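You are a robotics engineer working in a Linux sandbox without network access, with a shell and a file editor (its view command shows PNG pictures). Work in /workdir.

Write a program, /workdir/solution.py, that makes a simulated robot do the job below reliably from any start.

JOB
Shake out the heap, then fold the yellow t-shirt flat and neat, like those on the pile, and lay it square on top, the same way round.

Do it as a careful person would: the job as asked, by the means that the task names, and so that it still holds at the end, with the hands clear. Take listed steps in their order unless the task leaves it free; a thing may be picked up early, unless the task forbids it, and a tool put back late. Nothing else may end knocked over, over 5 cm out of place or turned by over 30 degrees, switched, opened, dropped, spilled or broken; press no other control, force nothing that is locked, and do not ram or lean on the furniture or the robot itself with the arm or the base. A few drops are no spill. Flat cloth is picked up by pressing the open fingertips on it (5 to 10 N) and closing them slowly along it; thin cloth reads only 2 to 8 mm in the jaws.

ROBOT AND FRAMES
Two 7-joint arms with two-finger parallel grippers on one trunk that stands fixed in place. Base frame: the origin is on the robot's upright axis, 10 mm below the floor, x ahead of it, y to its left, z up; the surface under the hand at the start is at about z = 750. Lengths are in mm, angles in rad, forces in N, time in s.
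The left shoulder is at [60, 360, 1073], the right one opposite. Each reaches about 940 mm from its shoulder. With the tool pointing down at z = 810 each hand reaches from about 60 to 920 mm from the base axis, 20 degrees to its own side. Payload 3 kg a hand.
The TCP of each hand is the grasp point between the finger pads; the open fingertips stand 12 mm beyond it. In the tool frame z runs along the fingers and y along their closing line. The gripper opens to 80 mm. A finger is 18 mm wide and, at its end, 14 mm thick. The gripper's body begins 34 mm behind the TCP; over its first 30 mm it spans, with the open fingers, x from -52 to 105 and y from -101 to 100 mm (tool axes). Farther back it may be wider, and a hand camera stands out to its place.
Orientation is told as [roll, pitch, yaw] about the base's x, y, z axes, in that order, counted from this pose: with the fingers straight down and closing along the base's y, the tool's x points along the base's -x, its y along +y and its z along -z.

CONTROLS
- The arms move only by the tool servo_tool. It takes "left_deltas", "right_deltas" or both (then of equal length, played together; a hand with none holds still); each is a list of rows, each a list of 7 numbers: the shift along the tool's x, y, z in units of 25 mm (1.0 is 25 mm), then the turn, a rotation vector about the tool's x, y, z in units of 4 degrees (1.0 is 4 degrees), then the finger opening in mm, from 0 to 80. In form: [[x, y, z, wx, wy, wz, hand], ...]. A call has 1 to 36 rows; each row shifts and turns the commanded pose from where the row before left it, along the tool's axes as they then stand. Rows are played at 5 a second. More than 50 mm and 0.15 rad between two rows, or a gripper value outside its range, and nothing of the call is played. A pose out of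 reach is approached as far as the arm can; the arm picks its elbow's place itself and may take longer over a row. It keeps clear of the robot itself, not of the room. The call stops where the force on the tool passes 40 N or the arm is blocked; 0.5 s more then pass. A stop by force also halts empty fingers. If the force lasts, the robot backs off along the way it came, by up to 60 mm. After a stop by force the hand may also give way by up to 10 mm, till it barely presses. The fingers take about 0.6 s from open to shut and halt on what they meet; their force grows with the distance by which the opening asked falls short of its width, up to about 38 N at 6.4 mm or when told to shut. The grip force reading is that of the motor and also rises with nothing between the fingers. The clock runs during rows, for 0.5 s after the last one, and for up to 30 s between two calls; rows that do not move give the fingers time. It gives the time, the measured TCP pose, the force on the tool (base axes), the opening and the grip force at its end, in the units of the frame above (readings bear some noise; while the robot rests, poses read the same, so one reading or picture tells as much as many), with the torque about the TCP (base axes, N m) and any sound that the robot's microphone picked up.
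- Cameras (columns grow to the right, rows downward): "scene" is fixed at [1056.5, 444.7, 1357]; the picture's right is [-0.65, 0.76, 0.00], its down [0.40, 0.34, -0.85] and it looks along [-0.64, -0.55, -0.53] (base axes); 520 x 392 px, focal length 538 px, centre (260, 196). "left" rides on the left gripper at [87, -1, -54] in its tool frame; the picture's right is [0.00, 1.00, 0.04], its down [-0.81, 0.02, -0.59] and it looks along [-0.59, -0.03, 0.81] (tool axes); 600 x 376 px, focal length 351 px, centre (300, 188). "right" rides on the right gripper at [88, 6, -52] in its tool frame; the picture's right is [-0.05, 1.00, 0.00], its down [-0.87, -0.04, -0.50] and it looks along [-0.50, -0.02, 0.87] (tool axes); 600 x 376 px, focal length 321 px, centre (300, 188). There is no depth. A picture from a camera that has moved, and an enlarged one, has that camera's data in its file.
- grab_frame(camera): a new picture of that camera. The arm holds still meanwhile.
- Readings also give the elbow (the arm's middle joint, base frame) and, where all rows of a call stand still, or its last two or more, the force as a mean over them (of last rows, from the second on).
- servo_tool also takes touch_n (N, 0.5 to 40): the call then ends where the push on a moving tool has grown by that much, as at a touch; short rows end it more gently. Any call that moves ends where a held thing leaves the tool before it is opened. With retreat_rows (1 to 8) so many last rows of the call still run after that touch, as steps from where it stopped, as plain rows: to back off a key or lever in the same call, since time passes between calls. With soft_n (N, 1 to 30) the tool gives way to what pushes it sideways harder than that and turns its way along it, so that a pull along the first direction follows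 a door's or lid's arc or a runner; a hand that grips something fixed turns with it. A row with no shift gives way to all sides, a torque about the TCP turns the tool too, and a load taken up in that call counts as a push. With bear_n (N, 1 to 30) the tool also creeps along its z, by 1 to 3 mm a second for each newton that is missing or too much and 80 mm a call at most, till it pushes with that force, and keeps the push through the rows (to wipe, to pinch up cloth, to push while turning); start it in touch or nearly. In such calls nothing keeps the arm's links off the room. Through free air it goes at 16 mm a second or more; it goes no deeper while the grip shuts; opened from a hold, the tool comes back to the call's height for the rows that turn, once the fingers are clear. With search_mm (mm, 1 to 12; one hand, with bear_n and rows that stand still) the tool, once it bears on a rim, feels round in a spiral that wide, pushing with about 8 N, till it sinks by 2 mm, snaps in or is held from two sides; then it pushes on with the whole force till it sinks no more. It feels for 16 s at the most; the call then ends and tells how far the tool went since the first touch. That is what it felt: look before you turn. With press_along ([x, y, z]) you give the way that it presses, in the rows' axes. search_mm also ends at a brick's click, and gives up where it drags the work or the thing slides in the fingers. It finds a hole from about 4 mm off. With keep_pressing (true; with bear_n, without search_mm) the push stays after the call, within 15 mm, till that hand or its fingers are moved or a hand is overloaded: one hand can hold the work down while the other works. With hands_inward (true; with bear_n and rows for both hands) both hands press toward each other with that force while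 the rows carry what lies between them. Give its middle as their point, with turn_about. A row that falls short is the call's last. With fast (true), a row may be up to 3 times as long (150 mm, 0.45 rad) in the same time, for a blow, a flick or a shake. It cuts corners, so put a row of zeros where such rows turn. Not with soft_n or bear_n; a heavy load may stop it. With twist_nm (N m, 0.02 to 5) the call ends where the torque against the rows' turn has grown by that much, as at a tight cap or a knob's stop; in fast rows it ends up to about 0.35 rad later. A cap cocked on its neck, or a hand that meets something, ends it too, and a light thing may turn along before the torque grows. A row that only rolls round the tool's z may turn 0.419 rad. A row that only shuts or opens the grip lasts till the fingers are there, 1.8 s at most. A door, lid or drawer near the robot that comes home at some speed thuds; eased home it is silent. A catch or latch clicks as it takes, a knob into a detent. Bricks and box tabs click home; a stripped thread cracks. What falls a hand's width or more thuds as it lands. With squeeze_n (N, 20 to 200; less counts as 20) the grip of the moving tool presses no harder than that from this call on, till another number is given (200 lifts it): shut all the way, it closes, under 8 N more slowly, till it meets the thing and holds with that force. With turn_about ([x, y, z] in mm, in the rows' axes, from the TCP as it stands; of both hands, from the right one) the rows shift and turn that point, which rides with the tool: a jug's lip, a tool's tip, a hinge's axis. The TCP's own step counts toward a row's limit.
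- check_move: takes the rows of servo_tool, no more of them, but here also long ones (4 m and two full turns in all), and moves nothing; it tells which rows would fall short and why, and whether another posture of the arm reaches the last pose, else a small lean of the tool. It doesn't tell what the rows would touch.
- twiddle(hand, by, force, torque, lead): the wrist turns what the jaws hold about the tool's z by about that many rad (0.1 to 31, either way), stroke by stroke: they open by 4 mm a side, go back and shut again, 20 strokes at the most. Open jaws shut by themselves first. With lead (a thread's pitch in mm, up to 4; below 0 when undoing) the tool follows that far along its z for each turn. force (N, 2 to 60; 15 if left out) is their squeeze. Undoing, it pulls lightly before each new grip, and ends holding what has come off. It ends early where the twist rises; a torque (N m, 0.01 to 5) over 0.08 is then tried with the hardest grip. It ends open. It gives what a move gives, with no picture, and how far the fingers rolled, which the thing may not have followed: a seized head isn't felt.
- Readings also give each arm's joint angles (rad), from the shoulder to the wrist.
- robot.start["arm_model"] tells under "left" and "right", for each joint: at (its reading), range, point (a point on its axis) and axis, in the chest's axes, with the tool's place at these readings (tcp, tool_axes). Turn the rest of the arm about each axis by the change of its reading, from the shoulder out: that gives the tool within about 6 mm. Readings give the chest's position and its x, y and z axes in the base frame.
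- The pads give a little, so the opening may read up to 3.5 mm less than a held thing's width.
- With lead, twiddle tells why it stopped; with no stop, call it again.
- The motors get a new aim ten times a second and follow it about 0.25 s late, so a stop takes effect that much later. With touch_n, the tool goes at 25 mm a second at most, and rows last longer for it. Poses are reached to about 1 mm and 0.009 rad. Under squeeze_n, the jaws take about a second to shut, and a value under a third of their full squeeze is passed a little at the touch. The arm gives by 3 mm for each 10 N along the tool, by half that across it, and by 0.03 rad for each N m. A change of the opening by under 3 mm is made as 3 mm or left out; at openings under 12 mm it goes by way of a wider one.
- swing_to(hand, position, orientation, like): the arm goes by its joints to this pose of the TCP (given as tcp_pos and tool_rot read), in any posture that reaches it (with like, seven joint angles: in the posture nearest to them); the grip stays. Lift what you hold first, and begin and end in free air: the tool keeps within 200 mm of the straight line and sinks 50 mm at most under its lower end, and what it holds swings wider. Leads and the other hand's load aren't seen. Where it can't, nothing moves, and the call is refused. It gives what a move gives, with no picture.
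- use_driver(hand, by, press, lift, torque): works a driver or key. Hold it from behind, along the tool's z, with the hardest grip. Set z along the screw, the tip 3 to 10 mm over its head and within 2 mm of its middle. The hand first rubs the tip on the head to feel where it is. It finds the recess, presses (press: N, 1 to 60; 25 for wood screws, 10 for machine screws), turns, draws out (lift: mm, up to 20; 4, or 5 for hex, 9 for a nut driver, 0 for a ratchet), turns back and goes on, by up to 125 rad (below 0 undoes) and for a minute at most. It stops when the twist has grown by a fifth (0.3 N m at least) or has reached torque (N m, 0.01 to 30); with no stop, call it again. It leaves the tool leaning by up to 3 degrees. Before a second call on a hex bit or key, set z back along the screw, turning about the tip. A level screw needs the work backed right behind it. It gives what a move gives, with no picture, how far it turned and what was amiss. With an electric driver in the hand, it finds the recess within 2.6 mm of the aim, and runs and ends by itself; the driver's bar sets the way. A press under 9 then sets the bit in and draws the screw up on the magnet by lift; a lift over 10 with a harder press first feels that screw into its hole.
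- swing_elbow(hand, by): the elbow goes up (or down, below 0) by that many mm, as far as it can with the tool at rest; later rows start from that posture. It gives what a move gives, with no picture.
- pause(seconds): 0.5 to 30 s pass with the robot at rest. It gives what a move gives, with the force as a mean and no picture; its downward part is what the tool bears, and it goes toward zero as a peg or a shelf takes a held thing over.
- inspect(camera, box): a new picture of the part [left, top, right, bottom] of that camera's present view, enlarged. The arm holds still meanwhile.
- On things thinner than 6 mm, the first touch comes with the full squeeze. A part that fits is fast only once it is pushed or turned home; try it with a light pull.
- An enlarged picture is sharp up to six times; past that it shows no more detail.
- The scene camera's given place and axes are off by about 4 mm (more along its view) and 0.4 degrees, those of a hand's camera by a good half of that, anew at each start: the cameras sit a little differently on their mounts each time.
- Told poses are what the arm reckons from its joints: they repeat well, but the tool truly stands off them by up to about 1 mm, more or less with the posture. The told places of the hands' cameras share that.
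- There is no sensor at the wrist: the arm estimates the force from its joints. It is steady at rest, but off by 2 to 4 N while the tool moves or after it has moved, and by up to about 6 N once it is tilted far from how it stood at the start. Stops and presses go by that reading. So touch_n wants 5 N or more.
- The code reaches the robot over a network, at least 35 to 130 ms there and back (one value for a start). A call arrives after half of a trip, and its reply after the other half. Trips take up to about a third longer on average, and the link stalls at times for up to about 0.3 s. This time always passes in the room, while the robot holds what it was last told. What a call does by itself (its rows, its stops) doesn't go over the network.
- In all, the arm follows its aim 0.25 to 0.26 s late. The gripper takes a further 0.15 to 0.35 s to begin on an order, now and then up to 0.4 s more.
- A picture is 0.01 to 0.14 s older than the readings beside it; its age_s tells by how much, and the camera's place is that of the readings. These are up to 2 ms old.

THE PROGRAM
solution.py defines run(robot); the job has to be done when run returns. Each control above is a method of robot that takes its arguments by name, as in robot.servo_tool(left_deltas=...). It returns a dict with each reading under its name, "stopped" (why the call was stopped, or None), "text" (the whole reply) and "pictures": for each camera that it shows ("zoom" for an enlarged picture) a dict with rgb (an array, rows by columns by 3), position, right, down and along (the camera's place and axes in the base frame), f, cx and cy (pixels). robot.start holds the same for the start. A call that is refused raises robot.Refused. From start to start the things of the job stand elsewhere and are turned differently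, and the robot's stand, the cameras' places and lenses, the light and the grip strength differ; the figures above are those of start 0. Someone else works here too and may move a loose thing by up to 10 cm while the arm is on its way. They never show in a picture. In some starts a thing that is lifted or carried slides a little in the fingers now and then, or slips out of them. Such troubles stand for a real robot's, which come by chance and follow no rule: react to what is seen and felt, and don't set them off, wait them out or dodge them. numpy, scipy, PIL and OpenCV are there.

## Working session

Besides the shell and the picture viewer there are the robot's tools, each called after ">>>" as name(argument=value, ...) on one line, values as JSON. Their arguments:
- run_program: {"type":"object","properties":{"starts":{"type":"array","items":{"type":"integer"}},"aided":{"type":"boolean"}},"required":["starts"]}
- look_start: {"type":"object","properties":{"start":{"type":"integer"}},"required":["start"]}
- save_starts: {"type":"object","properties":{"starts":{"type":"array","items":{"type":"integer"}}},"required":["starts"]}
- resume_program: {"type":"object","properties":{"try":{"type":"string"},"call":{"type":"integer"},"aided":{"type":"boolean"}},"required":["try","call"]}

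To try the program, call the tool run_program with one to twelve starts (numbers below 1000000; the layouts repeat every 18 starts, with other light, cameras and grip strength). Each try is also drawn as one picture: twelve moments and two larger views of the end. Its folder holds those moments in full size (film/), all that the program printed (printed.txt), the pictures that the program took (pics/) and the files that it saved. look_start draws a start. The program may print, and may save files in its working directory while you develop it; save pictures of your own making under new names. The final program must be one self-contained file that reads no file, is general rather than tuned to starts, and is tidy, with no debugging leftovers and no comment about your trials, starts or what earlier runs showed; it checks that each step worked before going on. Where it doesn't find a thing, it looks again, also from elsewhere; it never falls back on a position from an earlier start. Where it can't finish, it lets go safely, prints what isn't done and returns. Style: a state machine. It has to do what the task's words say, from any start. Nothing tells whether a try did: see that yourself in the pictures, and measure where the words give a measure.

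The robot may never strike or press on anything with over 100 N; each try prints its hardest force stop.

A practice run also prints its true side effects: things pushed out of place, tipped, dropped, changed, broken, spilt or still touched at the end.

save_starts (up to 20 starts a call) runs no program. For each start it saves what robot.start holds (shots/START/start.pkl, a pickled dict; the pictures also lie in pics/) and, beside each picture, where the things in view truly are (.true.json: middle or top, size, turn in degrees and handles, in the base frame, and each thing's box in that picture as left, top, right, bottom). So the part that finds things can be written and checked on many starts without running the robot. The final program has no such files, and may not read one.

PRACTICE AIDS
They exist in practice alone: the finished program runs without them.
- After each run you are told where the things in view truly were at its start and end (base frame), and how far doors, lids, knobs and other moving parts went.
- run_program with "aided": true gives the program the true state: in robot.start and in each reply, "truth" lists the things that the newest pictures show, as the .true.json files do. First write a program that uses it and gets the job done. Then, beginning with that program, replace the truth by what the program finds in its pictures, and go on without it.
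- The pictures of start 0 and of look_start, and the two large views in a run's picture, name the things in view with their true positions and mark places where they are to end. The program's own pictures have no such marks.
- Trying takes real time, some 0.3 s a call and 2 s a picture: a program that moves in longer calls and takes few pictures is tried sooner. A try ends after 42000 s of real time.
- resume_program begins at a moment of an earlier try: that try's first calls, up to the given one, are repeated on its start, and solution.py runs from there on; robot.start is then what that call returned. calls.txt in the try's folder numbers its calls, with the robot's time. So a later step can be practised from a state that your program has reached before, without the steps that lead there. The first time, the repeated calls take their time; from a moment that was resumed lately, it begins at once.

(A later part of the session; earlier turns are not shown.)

```bash
cd /workdir && cat src/d_job.py
```

```text
ROBOT_SHOULDER = {hand: np.array([60.0, SIDE[hand] * 360.0]) for hand in HANDS}
CLOTH = 2.5
K = dict(T=142, bite=23, taut=(-8, -8, 0, 6), cuff_bite=20, hem_bite=20, slack_far=8, slack_near=5, second=9, over=-12, half_bite=30,
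         carry_bite=44, tilt=5, lean=35, end_far=28, end_near=27, half_end=42, lane=92, up=8, stop=None, half_taut=3,
         side_open=44, side_path=((8, 10), (20, 50)), half_open=36, half_path=((15, 10), (35, 16), (45, 55)),
         pile_open=50, pile_path=((8, 6), (30, 35), (40, 70)), pile_end=26)


class Job:
    """The states of the job; each checks its own work and returns the state that comes next."""

    def __init__(self, robot):
        self.arms = Arms(robot)
        self.table = 745.0
        self.size = np.ones(2)
        self.shirt = self.mask = self.colours = self.place = self.pile = self.pile_size = None
        self.packet = self.packet_size = None

    def view(self, hand):
        return View(self.arms.picture(hand), self.arms.pose(hand), self.arms.opening(hand))

    def survey(self, middle, height=450):
        """Look down on this spot with both hands."""
        self.arms.part(self.table + 170)
        self.arms.unwind()
        self.arms.go({hand: self.arms.camera_pose(hand, np.r_[middle + [0, 140 * side], self.table + height],
                                                  np.r_[middle + [-25, 20 * side], self.table], np.pi)
                      for hand, side in SIDE.items()}, jaws=80)
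        return {hand: self.view(hand) for hand in HANDS}

    def close_up(self, middle, height=340):
        self.arms.go({"left": self.arms.camera_pose("left", np.r_[middle, self.table + height],
                                                    np.r_[middle - [15, 0], self.table], np.pi)}, jaws=80)
        return self.view("left")

    def see_shirt(self, expected, open_sides):
        """Find the shirt near where it is expected; tells how far its body's edge strays from its shape."""
        self.mask = cloth_mask(self.survey(expected.at(165, 0)), self.colours, self.table + 4)
        lines = [[COLLAR_TIP, (-1, 30), (0, 0)], [(HEM_CORNER[0], 0), (HEM_CORNER[0], 55)]]
        sides = [[(0, 70), (22, 108)], [(180, HEM_CORNER[1]), HEM_CORNER, (HEM_CORNER[0], 60)]]
        points = np.vstack([along_line(line) * [1, side] for side in (1, -1)
                            for line in lines + sides * (side in open_sides)])
        self.shirt, size, misses = fit_outline(self.mask, expected, points, self.size * [0.975, 0.995], (150, 2000))
        print("## see", size.round(3), np.percentile(misses, [50, 80, 90, 97]).round(1))
        return max(np.percentile(misses, 90), HEM_CORNER[0] * (0.95 * self.size[0] - size[0]))

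    def see_pile(self, middle):
        z = self.table + 36
        for height in (340, 430, 380, 470):
            view = self.close_up(middle, height)
            spot = spot_pile({"left": view}, z, np.linalg.norm(MAP_XY - middle, axis=-1) < 260)
            if spot is not None:
                middle = spot
                found = measure_pile(view, middle, z)
                if found and np.linalg.norm(found[0].origin - view.picture["position"][:2]) < 50:
                    self.pile, self.pile_size = found
                    return
        raise Trouble("the pile cannot be made out")

    def choose_place(self, corner):
        """Where to spread the shirt, collar away from the robot: on the table, clear of the pile, in reach."""
        outline = along_line(OUTLINE * self.size, 25.0)

        def cost(p):
            place = Frame(p[:2], np.pi + p[2] / 300)
            points = place.at(*outline.T)
            lacks = [*2 * ([15, 10] - corner.local(points).min(axis=0)),
                     2 * (self.pile_size / 2 + 55 - np.abs(self.pile.local(points))).min(axis=1).max(),
                     425 - points[:, 0].min()]
            lacks += [np.linalg.norm(place.at(s, side * t) - ROBOT_SHOULDER[hand]) - 760
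                      for hand, side in SIDE.items() for s, t in ((10, 135), (110, -50))]
            return np.sum(np.maximum(lacks, 0) ** 2) + 0.01 * (p[1] ** 2 + p[2] ** 2) + 0.1 * p[0]

        p = optimize.minimize(cost, [780.0, 0.0, 0.0], method="Powell").x
        return Frame(p[:2], np.pi + p[2] / 300)

    def find(self):
        for middle in ([600, 20], [500, -100], [500, 140], [720, 0]):
            shirt, contrast = search_shirt(self.survey(np.array(middle, float)), self.table)
            if contrast > 0.06:
                break
        else:
            raise Trouble("no yellow t-shirt is in sight")
        self.arms.part(0)
        self.arms.go({"left": pose(shirt.at(230, 60), self.table + 50, -np.pi / 2)}, jaws=40)
        self.table = self.arms.feel_down("left", 70) - CLOTH
        self.arms.go({"left": shifted(self.arms.pose("left"), z=70)})
        views = self.survey(shirt.at(140, 0))
        shirt, _ = search_shirt(views, self.table)
        self.colours = {hand: ClothColour(view, shirt, self.table) for hand, view in views.items()}
        self.mask = cloth_mask(views, self.colours, self.table + CLOTH)
        self.shirt, self.size, misses = fit_outline(self.mask, shirt, along_line(OUTLINE), (1, 1))
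        if np.percentile(misses, 80) > 10:
            raise Trouble("the shirt's outline cannot be made out")
        corner = find_table(views, self.shirt, self.table)
        if corner is None:
            square = Frame((0, 0), self.shirt.yaw)
            corner = Frame(square.at(*extent(MAP_XY[self.mask], square)[0] - 10), square.angle)
        middle = spot_pile(views, self.table + 36, (corner.local(MAP_XY) > -5).all(axis=-1))
        self.see_pile(self.shirt.at(150, 380) if middle is None else middle)
        self.place = self.choose_place(corner)
        return self.shake

    def shake(self):
        """Lift the shirt by its shoulders, shake it out and spread it face down."""
        shirt, place, width = self.shirt, self.place, K["bite"] + 12
        t = K["T"] * self.size[1]
        s = np.interp(K["T"], *np.transpose([COLLAR_TIP, CUFF_TOP])[::-1]) * self.size[0] + K["bite"] - 2

        def route(frame, *stations):
            return {hand: [pose(frame.at(s + along, side * (t + spread)), self.table + z, frame.yaw - side * np.pi / 2)
                           for along, z, spread in stations] for hand, side in SIDE.items()}

        self.take({hand: pose(shirt.at(s - width / 2, side * t), 0.5, shirt.yaw - side * np.pi / 2, -shirt.down * rad(2))
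                   for hand, side in SIDE.items()}, width)
        hang = HEM_CORNER[0] * self.size[0] - s
        a, b, c, d = K["taut"]
        self.arms.carry(route(shirt, (70, hang + 105, a)), 45.0)
        self.arms.carry(route(shirt, *[(70, hang + z, a) for z in (165, 95, 165, 95, 95)]), 100.0)
        self.arms.carry(route(place, (hang + 66, hang + 66, b), (hang + 54, hang + 44, b), (hang + 41, hang + 21, b),
                              (190, 180, c), (60, 60, d), (30, 41, d), (0, 22, d)))
        self.arms.stroke_off({hand: -place.down for hand in HANDS}, 28, ((15, 2), (30, 6), (40, 50)))
        if self.see_shirt(place, (1, -1)) > 12:
            self.shakes = getattr(self, "shakes", 0) + 1
            if self.shakes < 2:
                return self.shake
            raise Trouble("the shirt does not lie spread out")
        return self.fold_left

    def take(self, grips, width):
        """Pinch the cloth with both hands; the grips' heights count from flat cloth."""
        grips = {hand: shifted(grip, z=self.table + CLOTH + FINGERTIP) for hand, grip in grips.items()}
        self.arms.enter({hand: shifted(grip, z=55) for hand, grip in grips.items()}, width)
        self.arms.pinch(grips, width)

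    def fold_side(self, side):
        """Turn a sleeve and the side below it over onto the back."""
        shirt, width = self.shirt, max(K["cuff_bite"], K["hem_bite"]) + 12
        far, near = HANDS[::side]
        crease = self.pile_size[1] / 2 - 3
        hem = reach_of(self.mask, shirt, 0, side * 110)[1] - 20
        holds = {far: (K["lane"], K["cuff_bite"], 0, K["slack_far"], K["end_far"] + 5 * (side < 0), K["up"]),
                 near: (hem, K["hem_bite"], rad(22), K["slack_near"], K["end_near"], 0)}
        grips, routes = {}, {}
        for hand, (s, bite, lean, slack, end, up) in holds.items():
            pad = (side * reach_of(self.mask, shirt, 1, s, 6)).max() - bite
            t = pad + width / 2
            radius = (t - (2 * crease - pad + slack + K["second"] * (side < 0))) / 2
            yaw = shirt.yaw - SIDE[hand] * np.pi
            grips[hand] = pose(shirt.at(s, side * t), 6 * lean, yaw, shirt.down * lean)
            routes[hand] = [pose(shirt.at(s - up * a / np.pi, side * (t - radius + radius * np.cos(a))),
                                 self.table + 16 + 6 * lean + 0.8 * radius * np.sin(a) + (end - 16) * a / np.pi,
                                 yaw, shirt.down * lean)
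                            for a in np.linspace(0, np.pi, 12)[1:]]
        self.take(grips, width)
        self.arms.carry(routes)
        self.arms.stroke_off({hand: -side * shirt.left for hand in HANDS}, K["side_open"], K["side_path"])
        self.arms.go({near: shifted(self.arms.pose(near), shirt.down * 30, 25)})

    def fold_left(self):
        self.fold_side(1)
        stray = self.see_shirt(self.shirt, (-1,))
        if stray > 25 or self.shirt.local(MAP_XY[self.mask])[:, 1].max() > self.pile_size[1] / 2 + 25:
            raise Trouble("the left side is not folded in")
        return self.fold_right

    def fold_right(self):
        self.fold_side(-1)
        self.mask = cloth_mask(self.survey(self.shirt.at(165, 0)), self.colours, self.table + 8)
        strip, size, overhang = fit_rectangle(self.mask, self.shirt.angle)
        self.shirt = Frame(strip.at(reach_of(self.mask, strip, 0, 0)[0], 0), strip.angle)
        if abs(size[1] - self.pile_size[1]) > 25 or overhang > 25:
            raise Trouble("the right side is not folded in")
        return self.fold_half

    def fold_half(self):
        """Turn the collar end over onto the hem, so that the chest lies on top."""
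        shirt, bite = self.shirt, K["half_bite"]
        width = bite + 14
        hem = np.median([reach_of(self.mask, shirt, 0, t)[1] for t in (-50, 0, 50)])
        radius = (hem + K["over"]) / 2 - bite
        s = bite - width / 2
        middle = reach_of(self.mask, shirt, 1, 35).mean()
        grips, routes = {}, {}
        for hand, side in SIDE.items():
            yaw = shirt.yaw - side * np.pi / 2
            grips[hand] = pose(shirt.at(s, middle + side * 57), 4, yaw, side * shirt.left * rad(21) - shirt.down * rad(3))
            routes[hand] = [pose(shirt.at(s + radius - radius * np.cos(a), middle * (1 - a / np.pi) + side * (55 + K["half_taut"])),
                                 self.table + 20 + 0.8 * radius * np.sin(a) + (K["half_end"] - 20) * a / np.pi,
                                 yaw, side * shirt.left * rad(21 - 3 * a / np.pi))
                            for a in np.linspace(0, np.pi, 15)[1:]]
        self.take(grips, width)
        self.arms.carry(routes)
        self.view("left")
        self.arms.stroke_off({hand: shirt.down for hand in HANDS}, K["half_open"], K["half_path"])
        self.see_packet(Frame(shirt.at(0.75 * hem, 0), shirt.angle + np.pi))
        return self.stack

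    def see_packet(self, expected):
        self.mask = cloth_mask(self.survey(expected.origin), self.colours, self.table + 16, 60)
        self.packet, self.packet_size, overhang = fit_rectangle(self.mask, expected.angle)
        if np.abs(self.packet_size - self.pile_size).max() > 35 or overhang > 35:
            raise Trouble("the shirt is not folded like those on the pile")

    def stack(self):
        """Carry the packet by its collar end and lay it on the pile, fold first."""
        arms, packet, bite = self.arms, self.packet, K["carry_bite"]
        width = bite + 19
        arms.go({"right": pose((480, -380), self.table + 280, np.pi / 2)})
        self.see_pile(self.pile.origin)
        arms.unwind()
        collar = reach_of(self.mask, packet, 0, 0)[0]
        hang = self.packet_size[0] / 2 - collar - bite
        yaw = packet.yaw - np.pi / 2
        grip = pose(packet.at(collar + bite - width / 2, 0), self.table + 20.5, yaw, -packet.down * rad(K["tilt"]))
        arms.go({"left": shifted(grip, z=70)}, jaws=width)
        arms.pinch({"left": grip}, width, 9)
        arms.carry({"left": [shifted(grip, packet.down * 25, 60),
                             pose(grip[:2] + packet.down * 90, self.table + hang + 100, yaw)]}, 30.0)
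        pile, top = self.pile, self.table + 44
        yaw = wrap(pile.angle - np.pi / 2, -np.pi / 2)
        for lean in (K["lean"], 25, 15, 0):
            lean = -pile.down * rad(lean)
            route = [pose(pile.at(self.pile_size[0] / 2 - 10, 0), top + hang + 50, yaw, lean)]
            route += [pose(pile.at(self.pile_size[0] / 2 - hang * np.sin(a) - 6, 0), top + K["pile_end"] + (hang + 10 - K["pile_end"]) * np.cos(a), yaw, lean)
                      for a in np.linspace(0.25, np.pi / 2, 8)]
            if arms.can_follow({"left": route + [shifted(route[-1], -pile.down * 55, 30)]}):
                break
        arms.carry({"left": route[:1]}, 35.0)
        self.view("left")
        arms.carry({"left": route[1:]}, 35.0)
        self.view("left")
        arms.stroke_off({"left": -pile.down}, K["pile_open"], K["pile_path"])
        return self.check

    def check(self):
        self.arms.go({"left": shifted(self.arms.pose("left"), z=90)})
        self.arms.unwind()
        view = self.close_up(self.pile.origin)
        self.mask = cloth_mask({"left": view}, self.colours, self.table + 58, 60)
        self.packet, self.packet_size, overhang = fit_rectangle(self.mask, self.pile.angle)
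        return None


def run(robot):
    job = Job(robot)
    state = job.find
    while state:
        try:
            state = state()
        except Trouble as trouble:
            print(f"Not done: {trouble}")
            return
```

```bash
cd /workdir && cat dev/build.sh dev/var.py dev/tail.py dev/dbg.py dev/mkres.py dev/res.sh dev/tops.py; wc dev/off.py dev/ids.py; ls runs | tail -30
```

```text
#!/bin/bash
cd /workdir
if [ "$1" = final ]; then cat src/*.py > solution.py; else cat src/*.py dev/ids.py dev/dbg.py dev/var.py dev/tail.py > solution.py; fi
python3 -c "import ast;ast.parse(open('solution.py').read());exec(open('solution.py').read())" && wc -l solution.py
V1=dict(taut=(-8,6,6,6)); V3=dict(taut=(-2,0,3,6))
P1=dict(pile_open=45,pile_path=((20,2),(40,5),(52,20),(55,62)))
VARIANTS={"all":dict(),
3:dict(V1), 4:dict(V3), 101:dict(), 8:dict(V1,**P1), 1:dict(V3,**P1), 5:dict(lean=15), 119:dict(V3,lean=15), 137:dict(V1,carry_bite=54),
2:dict(), 6:dict(V1,**P1), 7:dict(V3,carry_bite=54), 15:dict(lean=15)}

def _r(v): return np.round(np.asarray(v, float)).astype(int).tolist()
def _report(job, name):
    y = SPY.truth.get("yellow t-shirt"); F = job.shirt
    if name in ("fold_half",) and job.packet is not None: F = job.packet
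    if name in ("check", "stack"): F = job.pile
    if F is None: return
    s = f"## {name} t={SPY.state['time_s']} table {job.table:.1f} F {_r(F.origin)} {np.degrees(F.angle):.1f}"
    if name == "find" and job.place is not None: s += f" size {job.size.round(3)} pile {_r(job.pile.origin)} {np.degrees(job.pile.angle):.1f} {_r(job.pile_size)} place {_r(job.place.origin)} {np.degrees(job.place.angle):.1f}"
    if name == "shake": s += f" offplace {_r(job.place.local(F.origin))} {np.degrees(F.angle-job.place.angle):.1f}"
    try:
        if name in ("fold_left", "fold_right"): s += " edges " + str([_r(reach_of(job.mask, F, 1, k)) for k in (25, 100, 170, 240, 315)])
        if name in ("fold_half", "check"):
            R, sz, ov = fit_rectangle(job.mask, F.angle); s += f" rect {_r(F.local(R.origin))} {np.degrees(R.angle-F.angle):.1f} size {_r(sz)} over {ov:.0f}"
    except Exception as e: s += " ?" + repr(e)
    if y:
        L = lambda p: _r([*F.local(np.array(p[:2])), p[2] - job.table])
        s += f" | neck {L(y['neck'])} own {[L(p) for p in y['own_corners']]} corners {[L(p) for p in y['corners']]} top {y['top_z']-job.table:.0f} open {y.get('lies_open')}"
    print(s)
def _wrap(name):
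    f = getattr(Job, name)
    def g(self, *a):
        d = {k: v for k, v in self.__dict__.items() if k != "arms"}
        open(f"state_{name}_{SPY.n}.bin", "wb").write(_zlib.compress(_pickle.dumps((_enc(d), name, SID, self.arms.jaws, self.arms.mounts, SPY.truth, {k: v for k, v in self.arms.readings.items() if k.startswith(("left_", "right_", "time"))}))))
        if K.get("stop") == name: return None
        try: return f(self, *a)
        except Trouble as e: print("!! TROUBLE", name, e); _print("TROUBLE", name, str(e)[:100]); raise
        finally: _report(self, name)
    g.__name__ = name; g.__doc__ = f.__doc__; setattr(Job, name, g)
for _n in ("find", "shake", "fold_left", "fold_right", "fold_half", "stack", "check"): _wrap(_n)
import zlib as _zlib, base64 as _b64
def _enc(v):
    if isinstance(v, (Frame, ClothColour)): return ("@", type(v).__name__, v.__dict__)
    if type(v) is dict: return {k: _enc(x) for k, x in v.items()}
    return v
def _dec(v):
    if type(v) is tuple and len(v) == 3 and isinstance(v[0], str) and v[0] == "@":
        o = object.__new__(globals()[v[1]]); o.__dict__.update(v[2]); return o
    if type(v) is dict: return {k: _dec(x) for k, x in v.items()}
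    return v
_run = run
def run(robot):
    global SID
    t = _time.time()
    if "RESUME" in globals():
        rd = robot.pause(seconds=0.5)
        S = [_pickle.loads(_zlib.decompress(_b64.b64decode(b))) for b in RESUME]
        d, name, SID, jaws, mounts, truth, _ = min(S, key=lambda s: sum(np.linalg.norm(np.subtract(s[6][h + "_tcp_pos"], rd[h + "_tcp_pos"])) for h in HANDS))
        spy = Spy(robot); spy.truth.update(truth); spy.state = rd
        def init(self, robot): self.robot, self.readings, self.jaws, self.mounts = robot, rd, jaws, mounts
        Arms.__init__ = init
        def find(self):
            self.__dict__.update(_dec(d)); return getattr(self, name)
        Job.find = find
    else:
        SID = start_id(robot); spy = Spy(robot)
    K.update(VARIANTS.get("all", {})); K.update(VARIANTS.get(SID, {})); print("## variant", VARIANTS.get("all"), VARIANTS.get(SID))
    _run(spy); _print("wall", round(_time.time() - t))

import time as _time, pickle as _pickle
_print = print
def print(*a, **k):
    with open("log.txt", "a") as f: _print(*a, file=f, **k)
class Spy:
    def __init__(s, robot):
        s.r = robot; s.start = robot.start; s.Refused = robot.Refused; s.n = 0; s.truth = {}; s.t0 = _time.time(); s.see(robot.start); s.state = robot.start
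        global SPY; SPY = s
    def see(s, rep):
        for t in rep.get("truth", []): s.truth[t["name"]] = t
    def __getattr__(s, name):
        def call(**kw):
            import sys
            f = sys._getframe(1); names = []
            while f and f.f_code.co_name != "run": names.append(f.f_code.co_name); f = f.f_back
            tag = "/".join(n for n in names[::-1] if n not in ("play", "follow", "go", "picture", "<dictcomp>", "<listcomp>", "work", "g"))
            t = _time.time(); rep = getattr(s.r, name)(**kw); s.n += 1; s.see(rep)
            notes = [l for l in rep.get("text", "").split("\n") if not l.startswith(("time_s", "left_", "right_", "chest", "left joints", "right joints", "pictures"))]
            line = f"[{s.n}] {tag} {name if name != 'servo_tool' else ''} t={rep.get('time_s')} r{_time.time()-t:.0f}"
            if "left_tcp_pos" in rep:
                s.state = rep
                for h in HANDS:
                    if h + "_deltas" in kw or kw.get("hand") == h:
                        line += f" | {h[0]} {np.round(rep[h+'_tcp_pos']).astype(int).tolist()} Fz{rep[h+'_force'][2]:.0f} o{rep[h+'_opening']} g{rep[h+'_grip_force']:.0f} q" + ",".join("%.1f" % q for q in rep[h + '_joint angles'])
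            if name == "grab_frame":
                p = dict(rep["pictures"][kw["camera"]]); p["truth"] = dict(s.truth); p["tag"] = tag
                p["readings"] = {k: v for k, v in s.state.items() if k.startswith(("left_", "right_"))}
                p["rgb"] = cv2.imencode(".png", p["rgb"])[1]
                _pickle.dump(p, open(f"p{s.n:03d}_{kw['camera']}.pkl", "wb")); notes = []
            print(line, ("NOTE " + " ".join(notes)[:420]) if notes else "")
            return rep
        return call
# usage: mkres.py RUN state   -> appends RESUME to dev/var.py, prints call numbers
import sys,glob,base64
fs=sorted(glob.glob(f'runs/{sys.argv[1]}_*/state_{sys.argv[2]}_*.bin'))
open('dev/var.py','a').write('\nRESUME='+repr([base64.b64encode(open(f,'rb').read()).decode() for f in fs])+'\n')
print([(f.split('/')[1],int(f.split('_')[-1][:-4])) for f in fs])
#!/bin/bash
# usage: res.sh RUN stage...
cd /workdir; r=$1; shift
for st in "$@"; do echo "== $st"; for d in $(ls -d runs/${r}_* | sort -V); do grep -h "^## $st" $d/log.txt | sed "s/^## [a-z_]* t=[0-9.]* table [0-9.]* F \[[-0-9, ]*\] [-0-9.]*/${d##*start}/; s/corners.*top/top/; s/, /,/g; s/\],\[/ /g; s/ open.*//; s/[][]//g" | cut -c1-200; done; done
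# usage: tops.py RUN px stage[:hand]...   ortho crops of the last picture of each stage
import sys,os,glob,pickle,cv2,numpy as np
sys.path.insert(0,'dev')
ds=sorted(glob.glob(f'runs/{sys.argv[1]}_*'),key=lambda d:(int(''.join(c for c in d.split('start')[1].split('_')[0] if c.isdigit())),d))
if os.environ.get("S"): ds=[d for d in ds if d.split("start")[1].split('_')[0] in os.environ["S"].split()]
H=int(sys.argv[2]);rows=[]
SZ={'find':(400,470,3),'shake':(400,460,4),'smooth':(400,460,4),'fold_left':(400,340,6),'fold_right':(400,230,8),'fold_half':(250,240,20),'check':(250,240,62),'stack':(250,240,36)}
for d in ds:
    P=[(f,pickle.load(open(f,'rb'))) for f in sorted(glob.glob(d+'/p*.pkl'))];row=[]
    for st in sys.argv[3:]:
        st,_,h=st.partition(':');h,_,k=h.partition(':');raw=st.endswith('!');st=st.rstrip('!')
        c=[p for f,p in P if p['tag'].split('/')[0]==st and f.endswith((h or 'left')+'.pkl')]
        L,W,z=SZ.get(st,(250,240,20));res=L/H;w=int(W/res) if not raw else H*600//376
        try: p=c[int(k or -1)]
        except IndexError: row.append(np.zeros((H,w,3),'uint8'));continue
        im=cv2.imdecode(p['rgb'],1)[:,:,::-1].copy()
        if raw: o=cv2.resize(im,(w,H),interpolation=cv2.INTER_AREA)
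        else:
            T=p['truth'];zt=p.get('table') or T['linen board']['foot_top_z'][0]
            if 'yellow t-shirt' in T and st not in('check','stack'):
                y=T['yellow t-shirt'];ctr=np.array(y['centre'][:2])+[-12*(L>300),-20*(st=='fold_left')]
            else: ctr=(p['position']+p['along']*(zt-p['position'][2])/p['along'][2])[:2]+([15,0] if st in('check','stack') else [25,(-20 if h!='right' else 20)-55*(st=='fold_left')])
            A,B=np.meshgrid((H/2-np.arange(H))*res,(w/2-np.arange(w))*res,indexing='ij')
            Q=np.stack([ctr[0]+A,ctr[1]+B,np.full_like(A,zt+z)],-1)-p['position'];dd=np.maximum(Q@p['along'],1)
            o=cv2.remap(im,(p['cx']-.5+p['f']*(Q@p['right'])/dd).astype('f'),(p['cy']-.5+p['f']*(Q@p['down'])/dd).astype('f'),cv2.INTER_CUBIC)
        o=np.clip(o*(235/max(np.percentile(o.max(-1),97),1)),0,255).astype('uint8');row.append(o)
    r=np.ascontiguousarray(np.hstack(row));cv2.putText(r,d.split('start')[1],(3,16),0,.55,(255,0,0),2);rows.append(np.pad(r,((0,2),(0,4),(0,0))))
cols=max(1,min(len(rows),int(os.environ.get('W',1700))//rows[0].shape[1]))
while len(rows)%cols: rows.append(rows[0]*0)
cv2.imwrite('pics/sheet.png',np.vstack([np.hstack(rows[k:k+cols]) for k in range(0,len(rows),cols)]))
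  17   46 1263 dev/off.py
   4  279 2132 dev/ids.py
  21  325 3395 total
011_start3
011_start4
011_start5
011_start6
011_start7
011_start8
012_start1
012_start101
012_start119
012_start137
012_start15
012_start2
012_start3
012_start4
012_start5
012_start6
012_start7
012_start8
013_start1
013_start101
013_start119
013_start137
013_start15
013_start2
013_start3
013_start4
013_start5
013_start6
013_start7
013_start8
```

```bash
cd /workdir && cat dev/off.py dev/mock2.py; ls runs/013_* | head -60; cat runs/013_*start_5*/printed.txt 2>/dev/null | head -40
```

```text
import glob,pickle,sys,time,os
sys.path.insert(0,'dev')
from view import sheet
for f in ('a_head','b_arms','c_vision','d_job'):
    if os.path.exists(f'src/{f}.py'): exec(compile(open(f'src/{f}.py').read(),f,'exec'))
np.set_printoptions(precision=2,suppress=True,linewidth=200)
def lv(f):
    p=pickle.load(open(f,'rb'));p['rgb']=cv2.imdecode(p['rgb'],1);h=f.split('_')[-1][:-4];r=p['readings']
    ax=Rotation.from_euler('xyz',r[h+'_tool_rot']).as_matrix()@TOOL_DOWN
    return h,View(p,pose_from_axes(h,r[h+'_tcp_pos'],ax),r[h+'_opening'])
def rundirs(n): return sorted(glob.glob(f'runs/{n}_*'),key=lambda d:int(''.join(c for c in d.split('start')[1].split('_')[0] if c.isdigit())))
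def rgbmap(v,z):
    px=v.pixels(np.dstack([MAP_XY,np.full(MAP_XY.shape[:2],z)]));return cv2.remap(v.picture['rgb'][:,:,::-1].copy(),px,None,1)
def draw(im,xy,col,closed=False): cv2.polylines(im,[np.round((np.array(xy)-MAP_CORNER)[:,::-1]/CELL*8).astype('int32')],closed,col,1,cv2.LINE_AA,3)
def outline(im,m,col): cv2.drawContours(im,cv2.findContours(m.astype('uint8'),0,1)[0],-1,col,1)
def crop(im,c,hx,hy):
    i,j=((np.array(c)-MAP_CORNER)/CELL).astype(int);a,b=int(hx/CELL),int(hy/CELL);return np.pad(im,((300,300),(300,300),(0,0)))[i+300-a:i+300+a,j+300-b:j+300+b].copy()
import sys,os,glob,pickle,cv2,numpy as np
sys.path.insert(0,'dev')
import mock
G={};exec(compile(open('solution.py').read(),'solution.py','exec'),G)
n=int(sys.argv[1]);r=mock.Robot(n)
P=[pickle.load(open(f,'rb')) for f in sorted(glob.glob(f'runs/009_start{n}/p*.pkl'))]
for p in P: p['rgb']=cv2.imdecode(p['rgb'],1)
zt=P[2]['truth']['linen board']['foot_top_z'][0]
def grab(camera):
    c=mock.Lazy(r,camera)[camera];p=min(P,key=lambda p:np.linalg.norm(p['position']-c['position']));z=zt+(36 if p is P[2] else 2)
    v,u=np.mgrid[:376,:600];d=c['along']+((u+.5-c['cx'])/c['f'])[...,None]*c['right']+((v+.5-c['cy'])/c['f'])[...,None]*c['down']
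    Q=c['position']+d*((z-c['position'][2])/d[...,2:])-p['position'];k=Q@p['along']
    c['rgb']=cv2.remap(p['rgb'],(p['cx']-.5+p['f']*(Q@p['right'])/k).astype('f'),(p['cy']-.5+p['f']*(Q@p['down'])/k).astype('f'),1)
    return {'pictures':{camera:c},'stopped':None}
r.grab_frame=grab
sv=r.servo_tool
def servo(**k):
    rep=sv(**k);rep['stopped']=None;rep['text']=''
    if 'touch_n' in k: rep['left_tcp_pos'][2]=zt+14.5;rep['stopped']='touch'
    return rep
r.servo_tool=servo
cm=G['cloth_mask']
def fake(views,colours,z,*a,**k):
    f=sys._getframe(1);names=[];job=None
    while f: names.append(f.f_code.co_name);job=job or f.f_locals.get('self');f=f.f_back
    O=G['OUTLINE'].copy();box=np.array([(-84,-77),(84,-77),(84,77),(-84,77.)])
    if 'fold_left' in names: O[:,1]=np.minimum(O[:,1],76)
    elif 'fold_right' in names: O[:,1]=np.clip(O[:,1],-76,76)
    elif 'fold_half' in names or 'stack' in names: O=box+[265,0]
    elif 'check' in names: return G['filled'](job.pile.at(*box.T))
    elif 'shake' not in names: return cm(views,colours,z,*a,**k)
    return G['filled'](job.place.at(*O.T))
G['cloth_mask']=fake
os.makedirs('/tmp/mk',exist_ok=True);os.chdir('/tmp/mk');os.system('rm -f *')
G['run'](r)
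os.system("grep -E '^(##|!!)' log.txt | cut -d'|' -f1")
runs/013_start1:
calls.txt
film
film.png
log.txt
p003_left.pkl
p004_right.pkl
p012_left.pkl
p013_right.pkl
p015_left.pkl
p025_left.pkl
p026_right.pkl
p035_left.pkl
p036_right.pkl
p045_left.pkl
p046_right.pkl
p053_left.pkl
p058_left.pkl
p059_right.pkl
p062_left.pkl
p072_left.pkl
p074_left.pkl
p079_left.pkl
pics
printed.txt
solution.py
state_check_75.bin
state_find_0.bin
state_fold_half_46.bin
state_fold_left_26.bin
state_fold_right_36.bin
state_shake_15.bin
state_stack_59.bin

runs/013_start101:
calls.txt
film
film.png
log.txt
p003_left.pkl
p004_right.pkl
p012_left.pkl
p013_right.pkl
p015_left.pkl
p025_left.pkl
p026_right.pkl
p036_left.pkl
p037_right.pkl
pics
printed.txt
solution.py
state_find_0.bin
state_shake_15.bin
state_shake_26.bin

runs/013_start119:
calls.txt
film
film.png
log.txt
```

View /workdir/runs/013_start5/film.png

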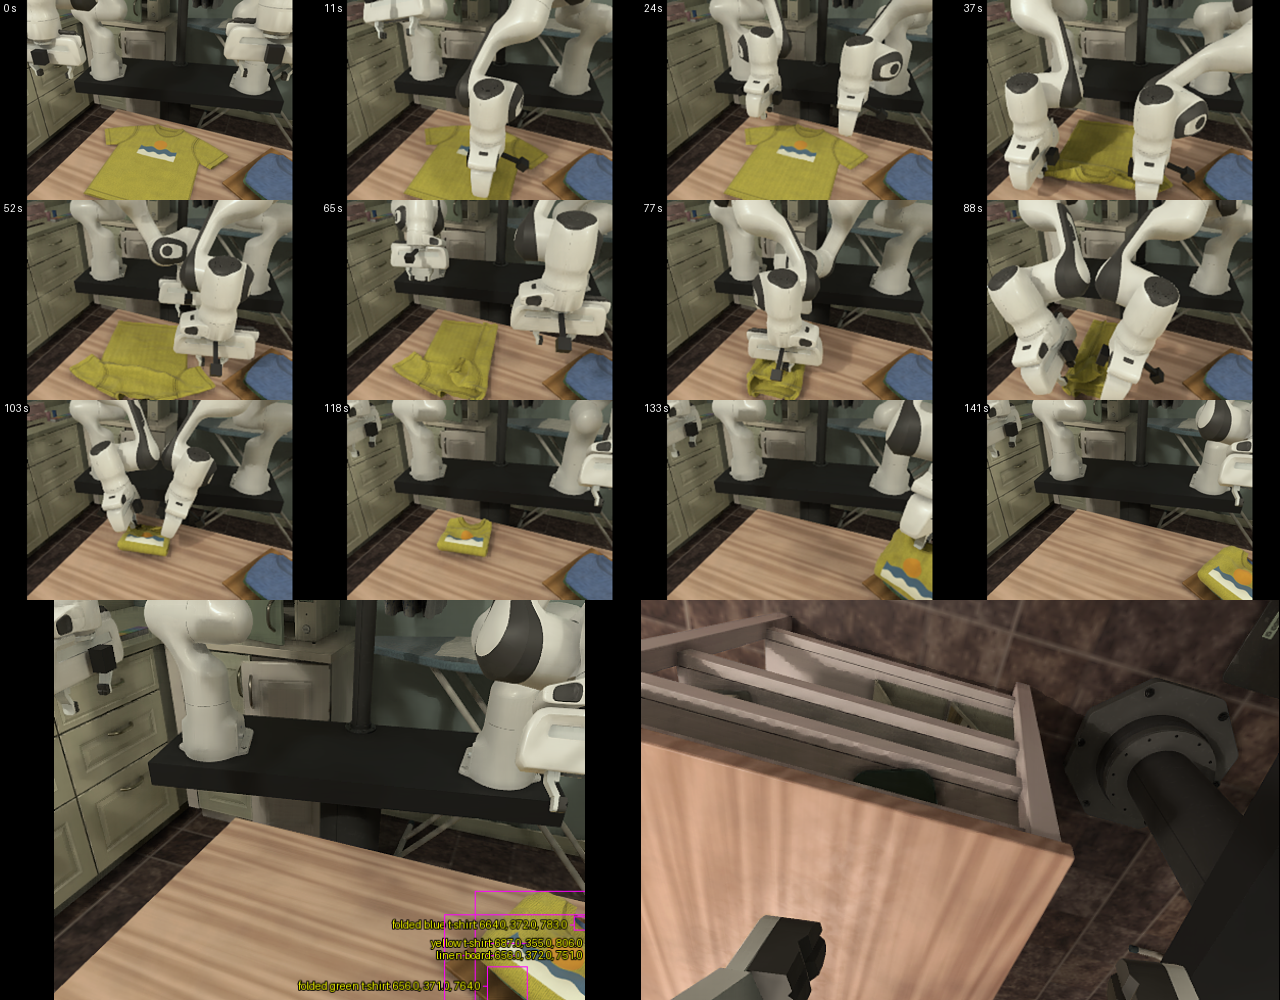

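```bash
cd /workdir && cut -c1-260 runs/013_start5/log.txt; S="3 4 101 137 5 8" W=2000 python3 dev/tops.py 013 380 shake:left:0
```

```text
## variant {} {'lean': 15}
[1] find/survey/part  t=1.3 r1 | l [595, 280, 1051] Fz0 o80.0 g0 q0.1,0.0,0.0,2.1,0.0,1.0,0.1 | r [589, -286, 998] Fz-0 o80.0 g0 q0.1,0.0,0.0,2.2,-0.0,0.9,0.1 
[2] find/survey  t=4.4 r2 | l [557, 134, 1105] Fz-1 o80.0 g0 q0.5,-0.2,-0.1,2.5,-0.1,0.2,-2.6 | r [546, -98, 1105] Fz1 o80.0 g0 q0.4,-0.2,0.1,2.4,-0.3,0.5,-2.3 
[3] find/survey/view grab_frame t=None r1 
[4] find/survey/view grab_frame t=None r0 
[5] find/part  t=5.8 r1 | l [556, 220, 1104] Fz-0 o80.0 g0 q0.6,-0.4,-0.3,2.6,-0.0,0.2,-2.8 | r [545, -220, 1104] Fz1 o80.0 g0 q0.4,-0.4,-0.1,2.6,-0.2,0.4,-2.6 
[6] find  t=8.5 r2 | l [697, 67, 796] Fz0 o40.0 g0 q0.7,0.9,-0.3,1.5,0.3,0.8,-1.3 
[7] find/feel_down  t=11.3 r13 | l [698, 67, 762] Fz2 o40.0 g0 q0.6,0.9,-0.2,1.5,0.3,0.7,-1.3 NOTE stopped in row 11 (left hand): the force on the tool changed by as much as was asked; the commanded pose now lies on the row's line, as far along as the tool got
[8] find/feel_down/press  t=12.5 r12 | l [698, 67, 762] Fz6 o40.0 g0 q0.6,0.9,-0.2,1.5,0.3,0.7,-1.3 
[9] find  t=14.0 r6 | l [697, 66, 827] Fz-1 o40.0 g0 q0.6,0.8,-0.3,1.6,0.2,0.8,-1.3 
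[10] find/survey/part  t=15.2 r1 | l [695, 220, 916] Fz-1 o40.0 g0 q0.5,0.5,-0.3,1.8,0.2,0.9,-1.5 | r [546, -220, 1105] Fz0 o80.0 g0 q0.4,-0.4,-0.1,2.6,-0.2,0.4,-2.6 
[11] find/survey  t=17.2 r1 | l [554, 133, 1107] Fz2 o80.0 g0 q0.6,-0.3,-0.2,2.5,-0.2,0.2,-2.5 | r [543, -99, 1106] Fz2 o80.0 g0 q0.4,-0.2,0.1,2.4,-0.3,0.5,-2.3 
[12] find/survey/view grab_frame t=None r1 
[13] find/survey/view grab_frame t=None r0 
[14] find/see_pile/close_up  t=20.6 r2 | l [622, 372, 992] Fz3 o80.0 g0 q1.6,-0.4,-1.8,2.4,-1.2,0.2,-2.3 
[15] find/see_pile/close_up/view grab_frame t=None r1 
## find t=20.6 table 747.3 F [457, 35] 353.1 size [1.016 1.008] pile [663, 371] -41.7 [172, 160] place [790, -21] 180.2 | neck [2, 2, 2] own [[345, -136, 2], [346, 133, 5], [77, 210, 4], [74, -208, 4]] corners [[345, -136, 2], [346, 133, 5], [77, 210, 4], [74,
[16] shake/take/enter  t=23.7 r2 | l [522, 170, 819] Fz-1 o35.0 g0 q2.6,-0.6,-2.3,2.4,-0.9,0.6,-0.7 | r [484, -112, 817] Fz1 o35.0 g0 q0.4,0.3,0.1,2.4,-0.2,0.4,-0.8 
[17] shake/take/pinch  t=25.1 r6 | l [520, 171, 762] Fz0 o35.0 g0 q2.5,-0.8,-2.3,2.3,-1.2,0.6,-0.5 | r [486, -112, 763] Fz1 o35.0 g0 q0.4,0.5,0.1,2.4,-0.2,0.2,-0.7 
[18] shake/take/pinch/press  t=27.2 r28 | l [520, 171, 762] Fz5 o2.3 g43 q2.6,-0.8,-2.3,2.3,-1.2,0.6,-0.5 | r [487, -112, 761] Fz7 o2.3 g43 q0.4,0.5,0.1,2.4,-0.2,0.2,-0.8 
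[19] shake/carry  t=30.4 r28 | l [607, 153, 1134] Fz1 o2.2 g43 q2.2,-0.5,-1.6,1.8,-0.5,1.4,-1.0 | r [572, -115, 1135] Fz0 o2.3 g44 q0.3,0.0,0.2,1.9,-0.0,1.2,-1.0 
[20] shake/carry  t=32.1 r12 | l [605, 153, 1128] Fz0 o2.2 g43 q2.2,-0.5,-1.6,1.8,-0.5,1.4,-1.0 | r [573, -115, 1129] Fz1 o2.3 g43 q0.3,0.0,0.2,1.9,-0.0,1.2,-1.0 
[21] shake/carry  t=36.7 r36 | l [726, 128, 770] Fz-1 o2.2 g44 q2.8,-1.2,-2.2,1.4,-1.1,1.0,-0.7 | r [727, -170, 768] Fz2 o2.3 g43 q0.2,0.9,0.1,1.6,-0.1,0.7,-1.2 
[22] shake/stroke_off  t=38.7 r12 | l [767, 130, 819] Fz-0 o28.2 g0 q2.8,-1.2,-2.2,1.2,-1.0,1.2,-0.8 | r [768, -170, 817] Fz0 o28.3 g0 q0.2,0.9,0.1,1.4,-0.1,0.9,-1.3 
[23] shake/see_shirt/survey/part  t=40.4 r1 | l [767, 220, 918] Fz-0 o28.2 g0 q2.6,-1.1,-2.0,1.4,-1.0,1.3,-0.9 | r [768, -219, 918] Fz1 o28.3 g0 q0.1,0.7,0.1,1.4,-0.1,1.0,-1.3 
[24] shake/see_shirt/survey/unwind swing_to t=46.1 r4 | l [520, 330, 1050] Fz1 o28.2 g0 q0.1,-0.2,-0.0,2.4,-0.0,1.0,-1.5 
[25] shake/see_shirt/survey  t=48.6 r2 | l [583, 94, 1106] Fz-0 o79.9 g0 q0.4,-0.1,0.1,2.4,-0.2,0.2,-2.5 | r [571, -137, 1107] Fz1 o80.0 g0 q0.1,-0.2,0.3,2.4,-0.1,0.4,-2.5 
[26] shake/see_shirt/survey/view grab_frame t=None r1 
[27] shake/see_shirt/survey/view grab_frame t=None r0 
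## see [0.963 0.976] [0.6 1.2 1.7 2.2]
## shake t=48.6 table 747.3 F [777, -5] 183.8 offplace [12, 16] 3.6 | neck [3, 1, 2] own [[326, -130, 2], [325, 131, 2], [60, 202, 8], [69, -199, 12]] corners [[69, -199, 4], [60, 202, 8], [325, 131, 2], [326, -130, 2]] top 25 open 0.99
[28] fold_left/fold_side/take/enter  t=52.1 r2 | l [672, 181, 817] Fz-1 o32.2 g0 q0.3,0.6,-0.0,1.9,0.0,0.7,-2.8 | r [459, 96, 819] Fz0 o32.3 g0 q0.2,0.6,0.6,2.1,-1.3,0.6,-1.4 
[29] fold_left/fold_side/take/pinch  t=54.0 r9 | l [673, 181, 762] Fz-0 o32.2 g0 q0.3,0.7,-0.0,1.8,0.0,0.6,-2.8 | r [460, 100, 764] Fz3 o32.3 g0 q0.3,0.8,0.6,2.0,-1.4,0.6,-1.3 
[30] fold_left/fold_side/take/pinch/press  t=56.0 r16 | l [674, 180, 762] Fz6 o2.2 g44 q0.3,0.7,-0.0,1.8,0.0,0.6,-2.8 | r [461, 100, 764] Fz9 o2.2 g43 q0.3,0.8,0.6,2.0,-1.4,0.6,-1.3 
[31] fold_left/fold_side/carry  t=59.5 r34 | l [694, -24, 771] Fz2 o2.2 g43 q0.5,1.0,0.0,1.3,-0.0,0.9,-2.5 | r [465, 24, 774] Fz2 o2.2 g43 q0.2,0.6,0.5,2.2,-1.5,0.5,-1.2 
[32] fold_left/fold_side/stroke_off  t=61.9 r20 | l [695, -44, 821] Fz0 o44.3 g0 q0.5,1.0,0.1,1.2,-0.0,0.9,-2.5 | r [466, 4, 824] Fz0 o43.4 g0 q0.1,0.5,0.6,2.3,-1.4,0.4,-1.4 
[33] fold_left/fold_side  t=62.8 r2 | r [435, 2, 849] Fz1 o43.4 g0 q0.1,0.4,0.6,2.4,-1.3,0.4,-1.4 
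[34] fold_left/see_shirt/survey/part  t=65.0 r1 | l [696, 220, 918] Fz1 o44.3 g0 q0.2,0.5,-0.0,1.8,0.0,0.9,-2.9 | r [435, -220, 916] Fz2 o43.4 g0 q0.1,-0.2,0.2,2.9,-0.5,0.1,-2.4 
[35] fold_left/see_shirt/survey  t=66.6 r1 | l [568, 98, 1107] Fz1 o80.0 g0 q0.3,-0.2,0.1,2.4,-0.1,0.2,-2.5 | r [559, -133, 1107] Fz2 o79.4 g0 q0.3,-0.2,0.1,2.4,-0.2,0.4,-2.4 
[36] fold_left/see_shirt/survey/view grab_frame t=None r1 
[37] fold_left/see_shirt/survey/view grab_frame t=None r0 
## see [0.957 1.003] [0.6 1.3 1.6 2.8]
## fold_left t=66.6 table 747.3 F [770, -1] 181.2 edges [[-139, 75], [-195, 71], [-135, 71], [-134, 72], [-133, 74]] | neck [2, 1, 2] own [[323, -134, 2], [319, 30, 19], [63, -37, 22], [64, -202, 13]] corners [[71, -210, 2], [4, 69, 11], [323, 73, 11], [323, -
[38] fold_right/fold_side/take/enter  t=70.1 r2 | l [466, -135, 818] Fz-0 o32.2 g0 q0.4,0.7,0.5,1.9,-1.2,0.7,-1.4 | r [682, -196, 817] Fz1 o31.8 g0 q0.2,0.6,0.0,1.8,-0.0,0.7,-2.9 
[39] fold_right/fold_side/take/pinch  t=72.0 r9 | l [464, -137, 764] Fz2 o32.2 g0 q0.5,0.8,0.5,1.9,-1.3,0.6,-1.3 | r [682, -199, 762] Fz1 o31.9 g1 q0.2,0.8,0.0,1.8,-0.0,0.6,-2.9 
[40] fold_right/fold_side/take/pinch/press  t=74.0 r16 | l [464, -138, 764] Fz8 o2.3 g44 q0.5,0.8,0.5,1.9,-1.3,0.6,-1.3 | r [684, -198, 761] Fz8 o1.8 g42 q0.2,0.8,0.0,1.8,-0.0,0.6,-2.9 
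[41] fold_right/fold_side/carry  t=76.8 r29 | l [463, -61, 774] Fz1 o2.3 g43 q0.4,0.7,0.4,2.1,-1.3,0.5,-1.2 | r [685, 4, 776] Fz2 o1.8 g43 q0.5,0.9,0.1,1.4,-0.1,0.8,-2.6 
[42] fold_right/fold_side/stroke_off  t=79.1 r17 | l [463, -42, 824] Fz0 o44.4 g0 q0.3,0.5,0.5,2.2,-1.2,0.5,-1.3 | r [685, 23, 825] Fz2 o43.8 g0 q0.5,0.9,0.1,1.4,-0.1,0.9,-2.6 
[43] fold_right/fold_side  t=79.9 r1 | l [434, -42, 849] Fz-0 o44.4 g0 q0.3,0.4,0.5,2.3,-1.2,0.5,-1.3 
[44] fold_right/survey/part  t=82.0 r2 | l [434, 220, 917] Fz-0 o44.4 g0 q0.1,-0.2,0.2,2.9,-0.6,0.1,-2.2 | r [685, -219, 918] Fz1 o43.8 g0 q0.2,0.5,0.1,1.9,-0.0,0.8,-2.9 
[45] fold_right/survey  t=84.3 r2 | l [562, 110, 1106] Fz-0 o80.0 g0 q0.5,-0.2,-0.0,2.5,-0.2,0.2,-2.5 | r [551, -121, 1106] Fz0 o79.8 g0 q0.3,-0.2,0.2,2.4,-0.2,0.5,-2.4 
[46] fold_right/survey/view grab_frame t=None r1 
[47] fold_right/survey/view grab_frame t=None r1 
## fold_right t=84.3 table 747.3 F [768, -20] 181.4 edges [[-80, 80], [-77, 76], [-78, 78], [-77, 78], [-76, 77]] | neck [0, 5, 2] own [[318, -32, 15], [316, 33, 19], [63, -38, 14], [59, 20, 21]] corners [[8, -78, 11], [1, 73, 11], [321, 75, 12], [321, -76, 9]
[48] fold_half/take/enter  t=87.9 r2 | l [759, 37, 822] Fz-1 o44.0 g0 q0.5,1.0,-0.1,1.2,0.6,0.9,-1.5 | r [761, -78, 822] Fz1 o43.8 g0 q0.3,0.9,0.0,1.3,0.4,0.9,-1.6 
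[49] fold_half/take/pinch  t=89.8 r12 | l [759, 37, 766] Fz1 o44.0 g0 q0.5,1.1,-0.1,1.2,0.6,0.9,-1.5 | r [761, -77, 765] Fz3 o43.8 g0 q0.3,1.1,0.0,1.2,0.5,0.8,-1.6 
[50] fold_half/take/pinch/press  t=96.2 r87 | l [759, 35, 765] Fz8 o6.7 g7 q0.5,1.1,-0.1,1.1,0.6,0.9,-1.5 | r [761, -76, 765] Fz7 o2.8 g43 q0.3,1.1,0.0,1.2,0.5,0.8,-1.6 
[51] fold_half/take/pinch  t=97.0 r11 | l [759, 35, 765] Fz6 o6.7 g8 q0.5,1.1,-0.1,1.2,0.6,0.9,-1.5 | r [761, -76, 765] Fz6 o2.8 g43 q0.3,1.1,0.0,1.2,0.5,0.8,-1.6 
[52] fold_half/take/pinch  t=97.8 r11 | l [759, 35, 765] Fz5 o6.7 g7 q0.5,1.1,-0.1,1.2,0.6,0.9,-1.5 | r [761, -77, 765] Fz5 o2.8 g43 q0.3,1.1,0.0,1.2,0.5,0.8,-1.6 
[53] fold_half/carry  t=102.6 r61 | l [504, 34, 786] Fz2 o6.2 g7 q0.2,0.6,0.4,2.3,0.2,0.2,-1.3 | r [507, -84, 789] Fz2 o2.8 g43 q0.4,0.5,0.2,2.3,0.8,0.3,-1.8 
[54] fold_half/view grab_frame t=None r2 
[55] fold_half/stroke_off  t=108.9 r35 | l [459, 34, 840] Fz-0 o36.2 g0 q0.1,0.3,0.5,2.5,0.4,0.2,-1.3 | r [462, -85, 844] Fz-0 o35.8 g0 q0.4,0.2,0.2,2.5,0.7,0.3,-1.7 
[56] fold_half/see_packet/survey/part  t=110.1 r6 | l [460, 219, 917] Fz0 o36.2 g0 q-0.3,-0.1,0.6,2.7,0.7,0.6,-1.8 | r [462, -219, 918] Fz0 o35.8 g0 q0.2,-0.1,0.1,2.7,0.6,0.6,-1.8 
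[57] fold_half/see_packet/survey  t=111.8 r1 | l [482, 88, 1107] Fz0 o79.7 g0 q-0.0,-0.5,0.6,2.6,0.4,0.3,-2.8 | r [471, -142, 1107] Fz1 o79.9 g0 q0.3,-0.5,0.2,2.7,-0.1,0.5,-2.4 
[58] fold_half/see_packet/survey/view grab_frame t=None r1 
[59] fold_half/see_packet/survey/view grab_frame t=None r0 
## fold_half t=111.8 table 747.3 F [537, -31] 362.7 rect [0, 0] 0.0 size [152, 157] over 8 | neck [-75, 13, 14] own [[-65, -27, 13], [-64, 29, 11], [-21, -29, 14], [-25, 13, 5]] corners [[71, -79, 22], [77, 75, 18], [-68, 76, 12], [-70, -74, 11]] top 46 open 0
[60] stack  t=113.9 r1 | r [479, -380, 1028] Fz0 o79.9 g0 q-0.1,-0.3,0.1,2.5,0.0,0.9,-1.6 
[61] stack/see_pile/close_up  t=117.6 r2 | l [621, 370, 992] Fz3 o79.7 g0 q1.6,-0.5,-1.7,2.4,-1.4,0.3,-2.2 
[62] stack/see_pile/close_up/view grab_frame t=None r1 
[63] stack/unwind swing_to t=121.4 r2 | l [520, 329, 1050] Fz0 o79.7 g0 q0.1,-0.2,-0.0,2.4,-0.0,1.0,-1.5 
[64] stack  t=123.2 r1 | l [471, -33, 839] Fz1 o62.6 g0 q0.5,0.4,0.2,2.2,-0.3,0.5,-0.5 
[65] stack/pinch  t=124.5 r4 | l [473, -34, 767] Fz3 o62.6 g0 q0.6,0.6,0.2,2.1,-0.4,0.4,-0.4 
[66] stack/pinch/press  t=128.0 r33 | l [474, -36, 766] Fz11 o4.1 g43 q0.6,0.6,0.2,2.1,-0.4,0.4,-0.4 
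[67] stack/carry  t=130.2 r17 | l [563, -29, 951] Fz0 o4.0 g44 q0.4,0.4,0.3,1.8,-0.2,0.9,-0.8 
[68] stack/can_follow check_move t=None r0 NOTE every row is in reach
[69] stack/carry  t=133.1 r24 | l [719, 319, 949] Fz-1 o3.8 g43 q-0.3,0.4,0.4,1.9,0.0,0.6,-2.3 
[70] stack/view grab_frame t=None r2 
[71] stack/carry  t=135.5 r33 | l [642, 390, 817] Fz2 o3.8 g43 q-0.5,0.5,0.4,2.2,0.1,0.3,-2.5 
[72] stack/view grab_frame t=None r2 
[73] stack/stroke_off  t=138.0 r31 | l [612, 417, 887] Fz2 o49.7 g0 q-0.6,0.3,0.5,2.3,0.2,0.4,-2.6 
## stack t=138.0 table 747.3 F [663, 370] -41.8 | neck [-42, 13, 58] own [[-42, -35, 63], [-44, 32, 64], [5, -31, 60], [9, 18, 51]] corners [[100, 84, 50], [-51, 79, 68], [-39, -71, 80], [103, -69, 61]] top 85 open 0.27
[74] check  t=139.7 r1 | l [613, 417, 978] Fz1 o49.7 g0 q-0.6,0.1,0.5,2.3,0.3,0.6,-2.7 
[75] check/close_up  t=141.2 r1 | l [621, 370, 992] Fz-0 o79.7 g0 q-0.6,0.0,0.6,2.5,0.5,-0.0,-3.7 
[76] check/close_up/view grab_frame t=None r1 
## check t=141.2 table 747.3 F [663, 370] -41.8 rect [8, 0] 3.0 size [123, 166] over 39 | neck [-42, 13, 58] own [[-42, -35, 63], [-44, 32, 64], [5, -31, 60], [9, 18, 51]] corners [[100, 84, 50], [-51, 79, 68], [-39, -71, 80], [103, -69, 61]] top 85 open 0.27
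```

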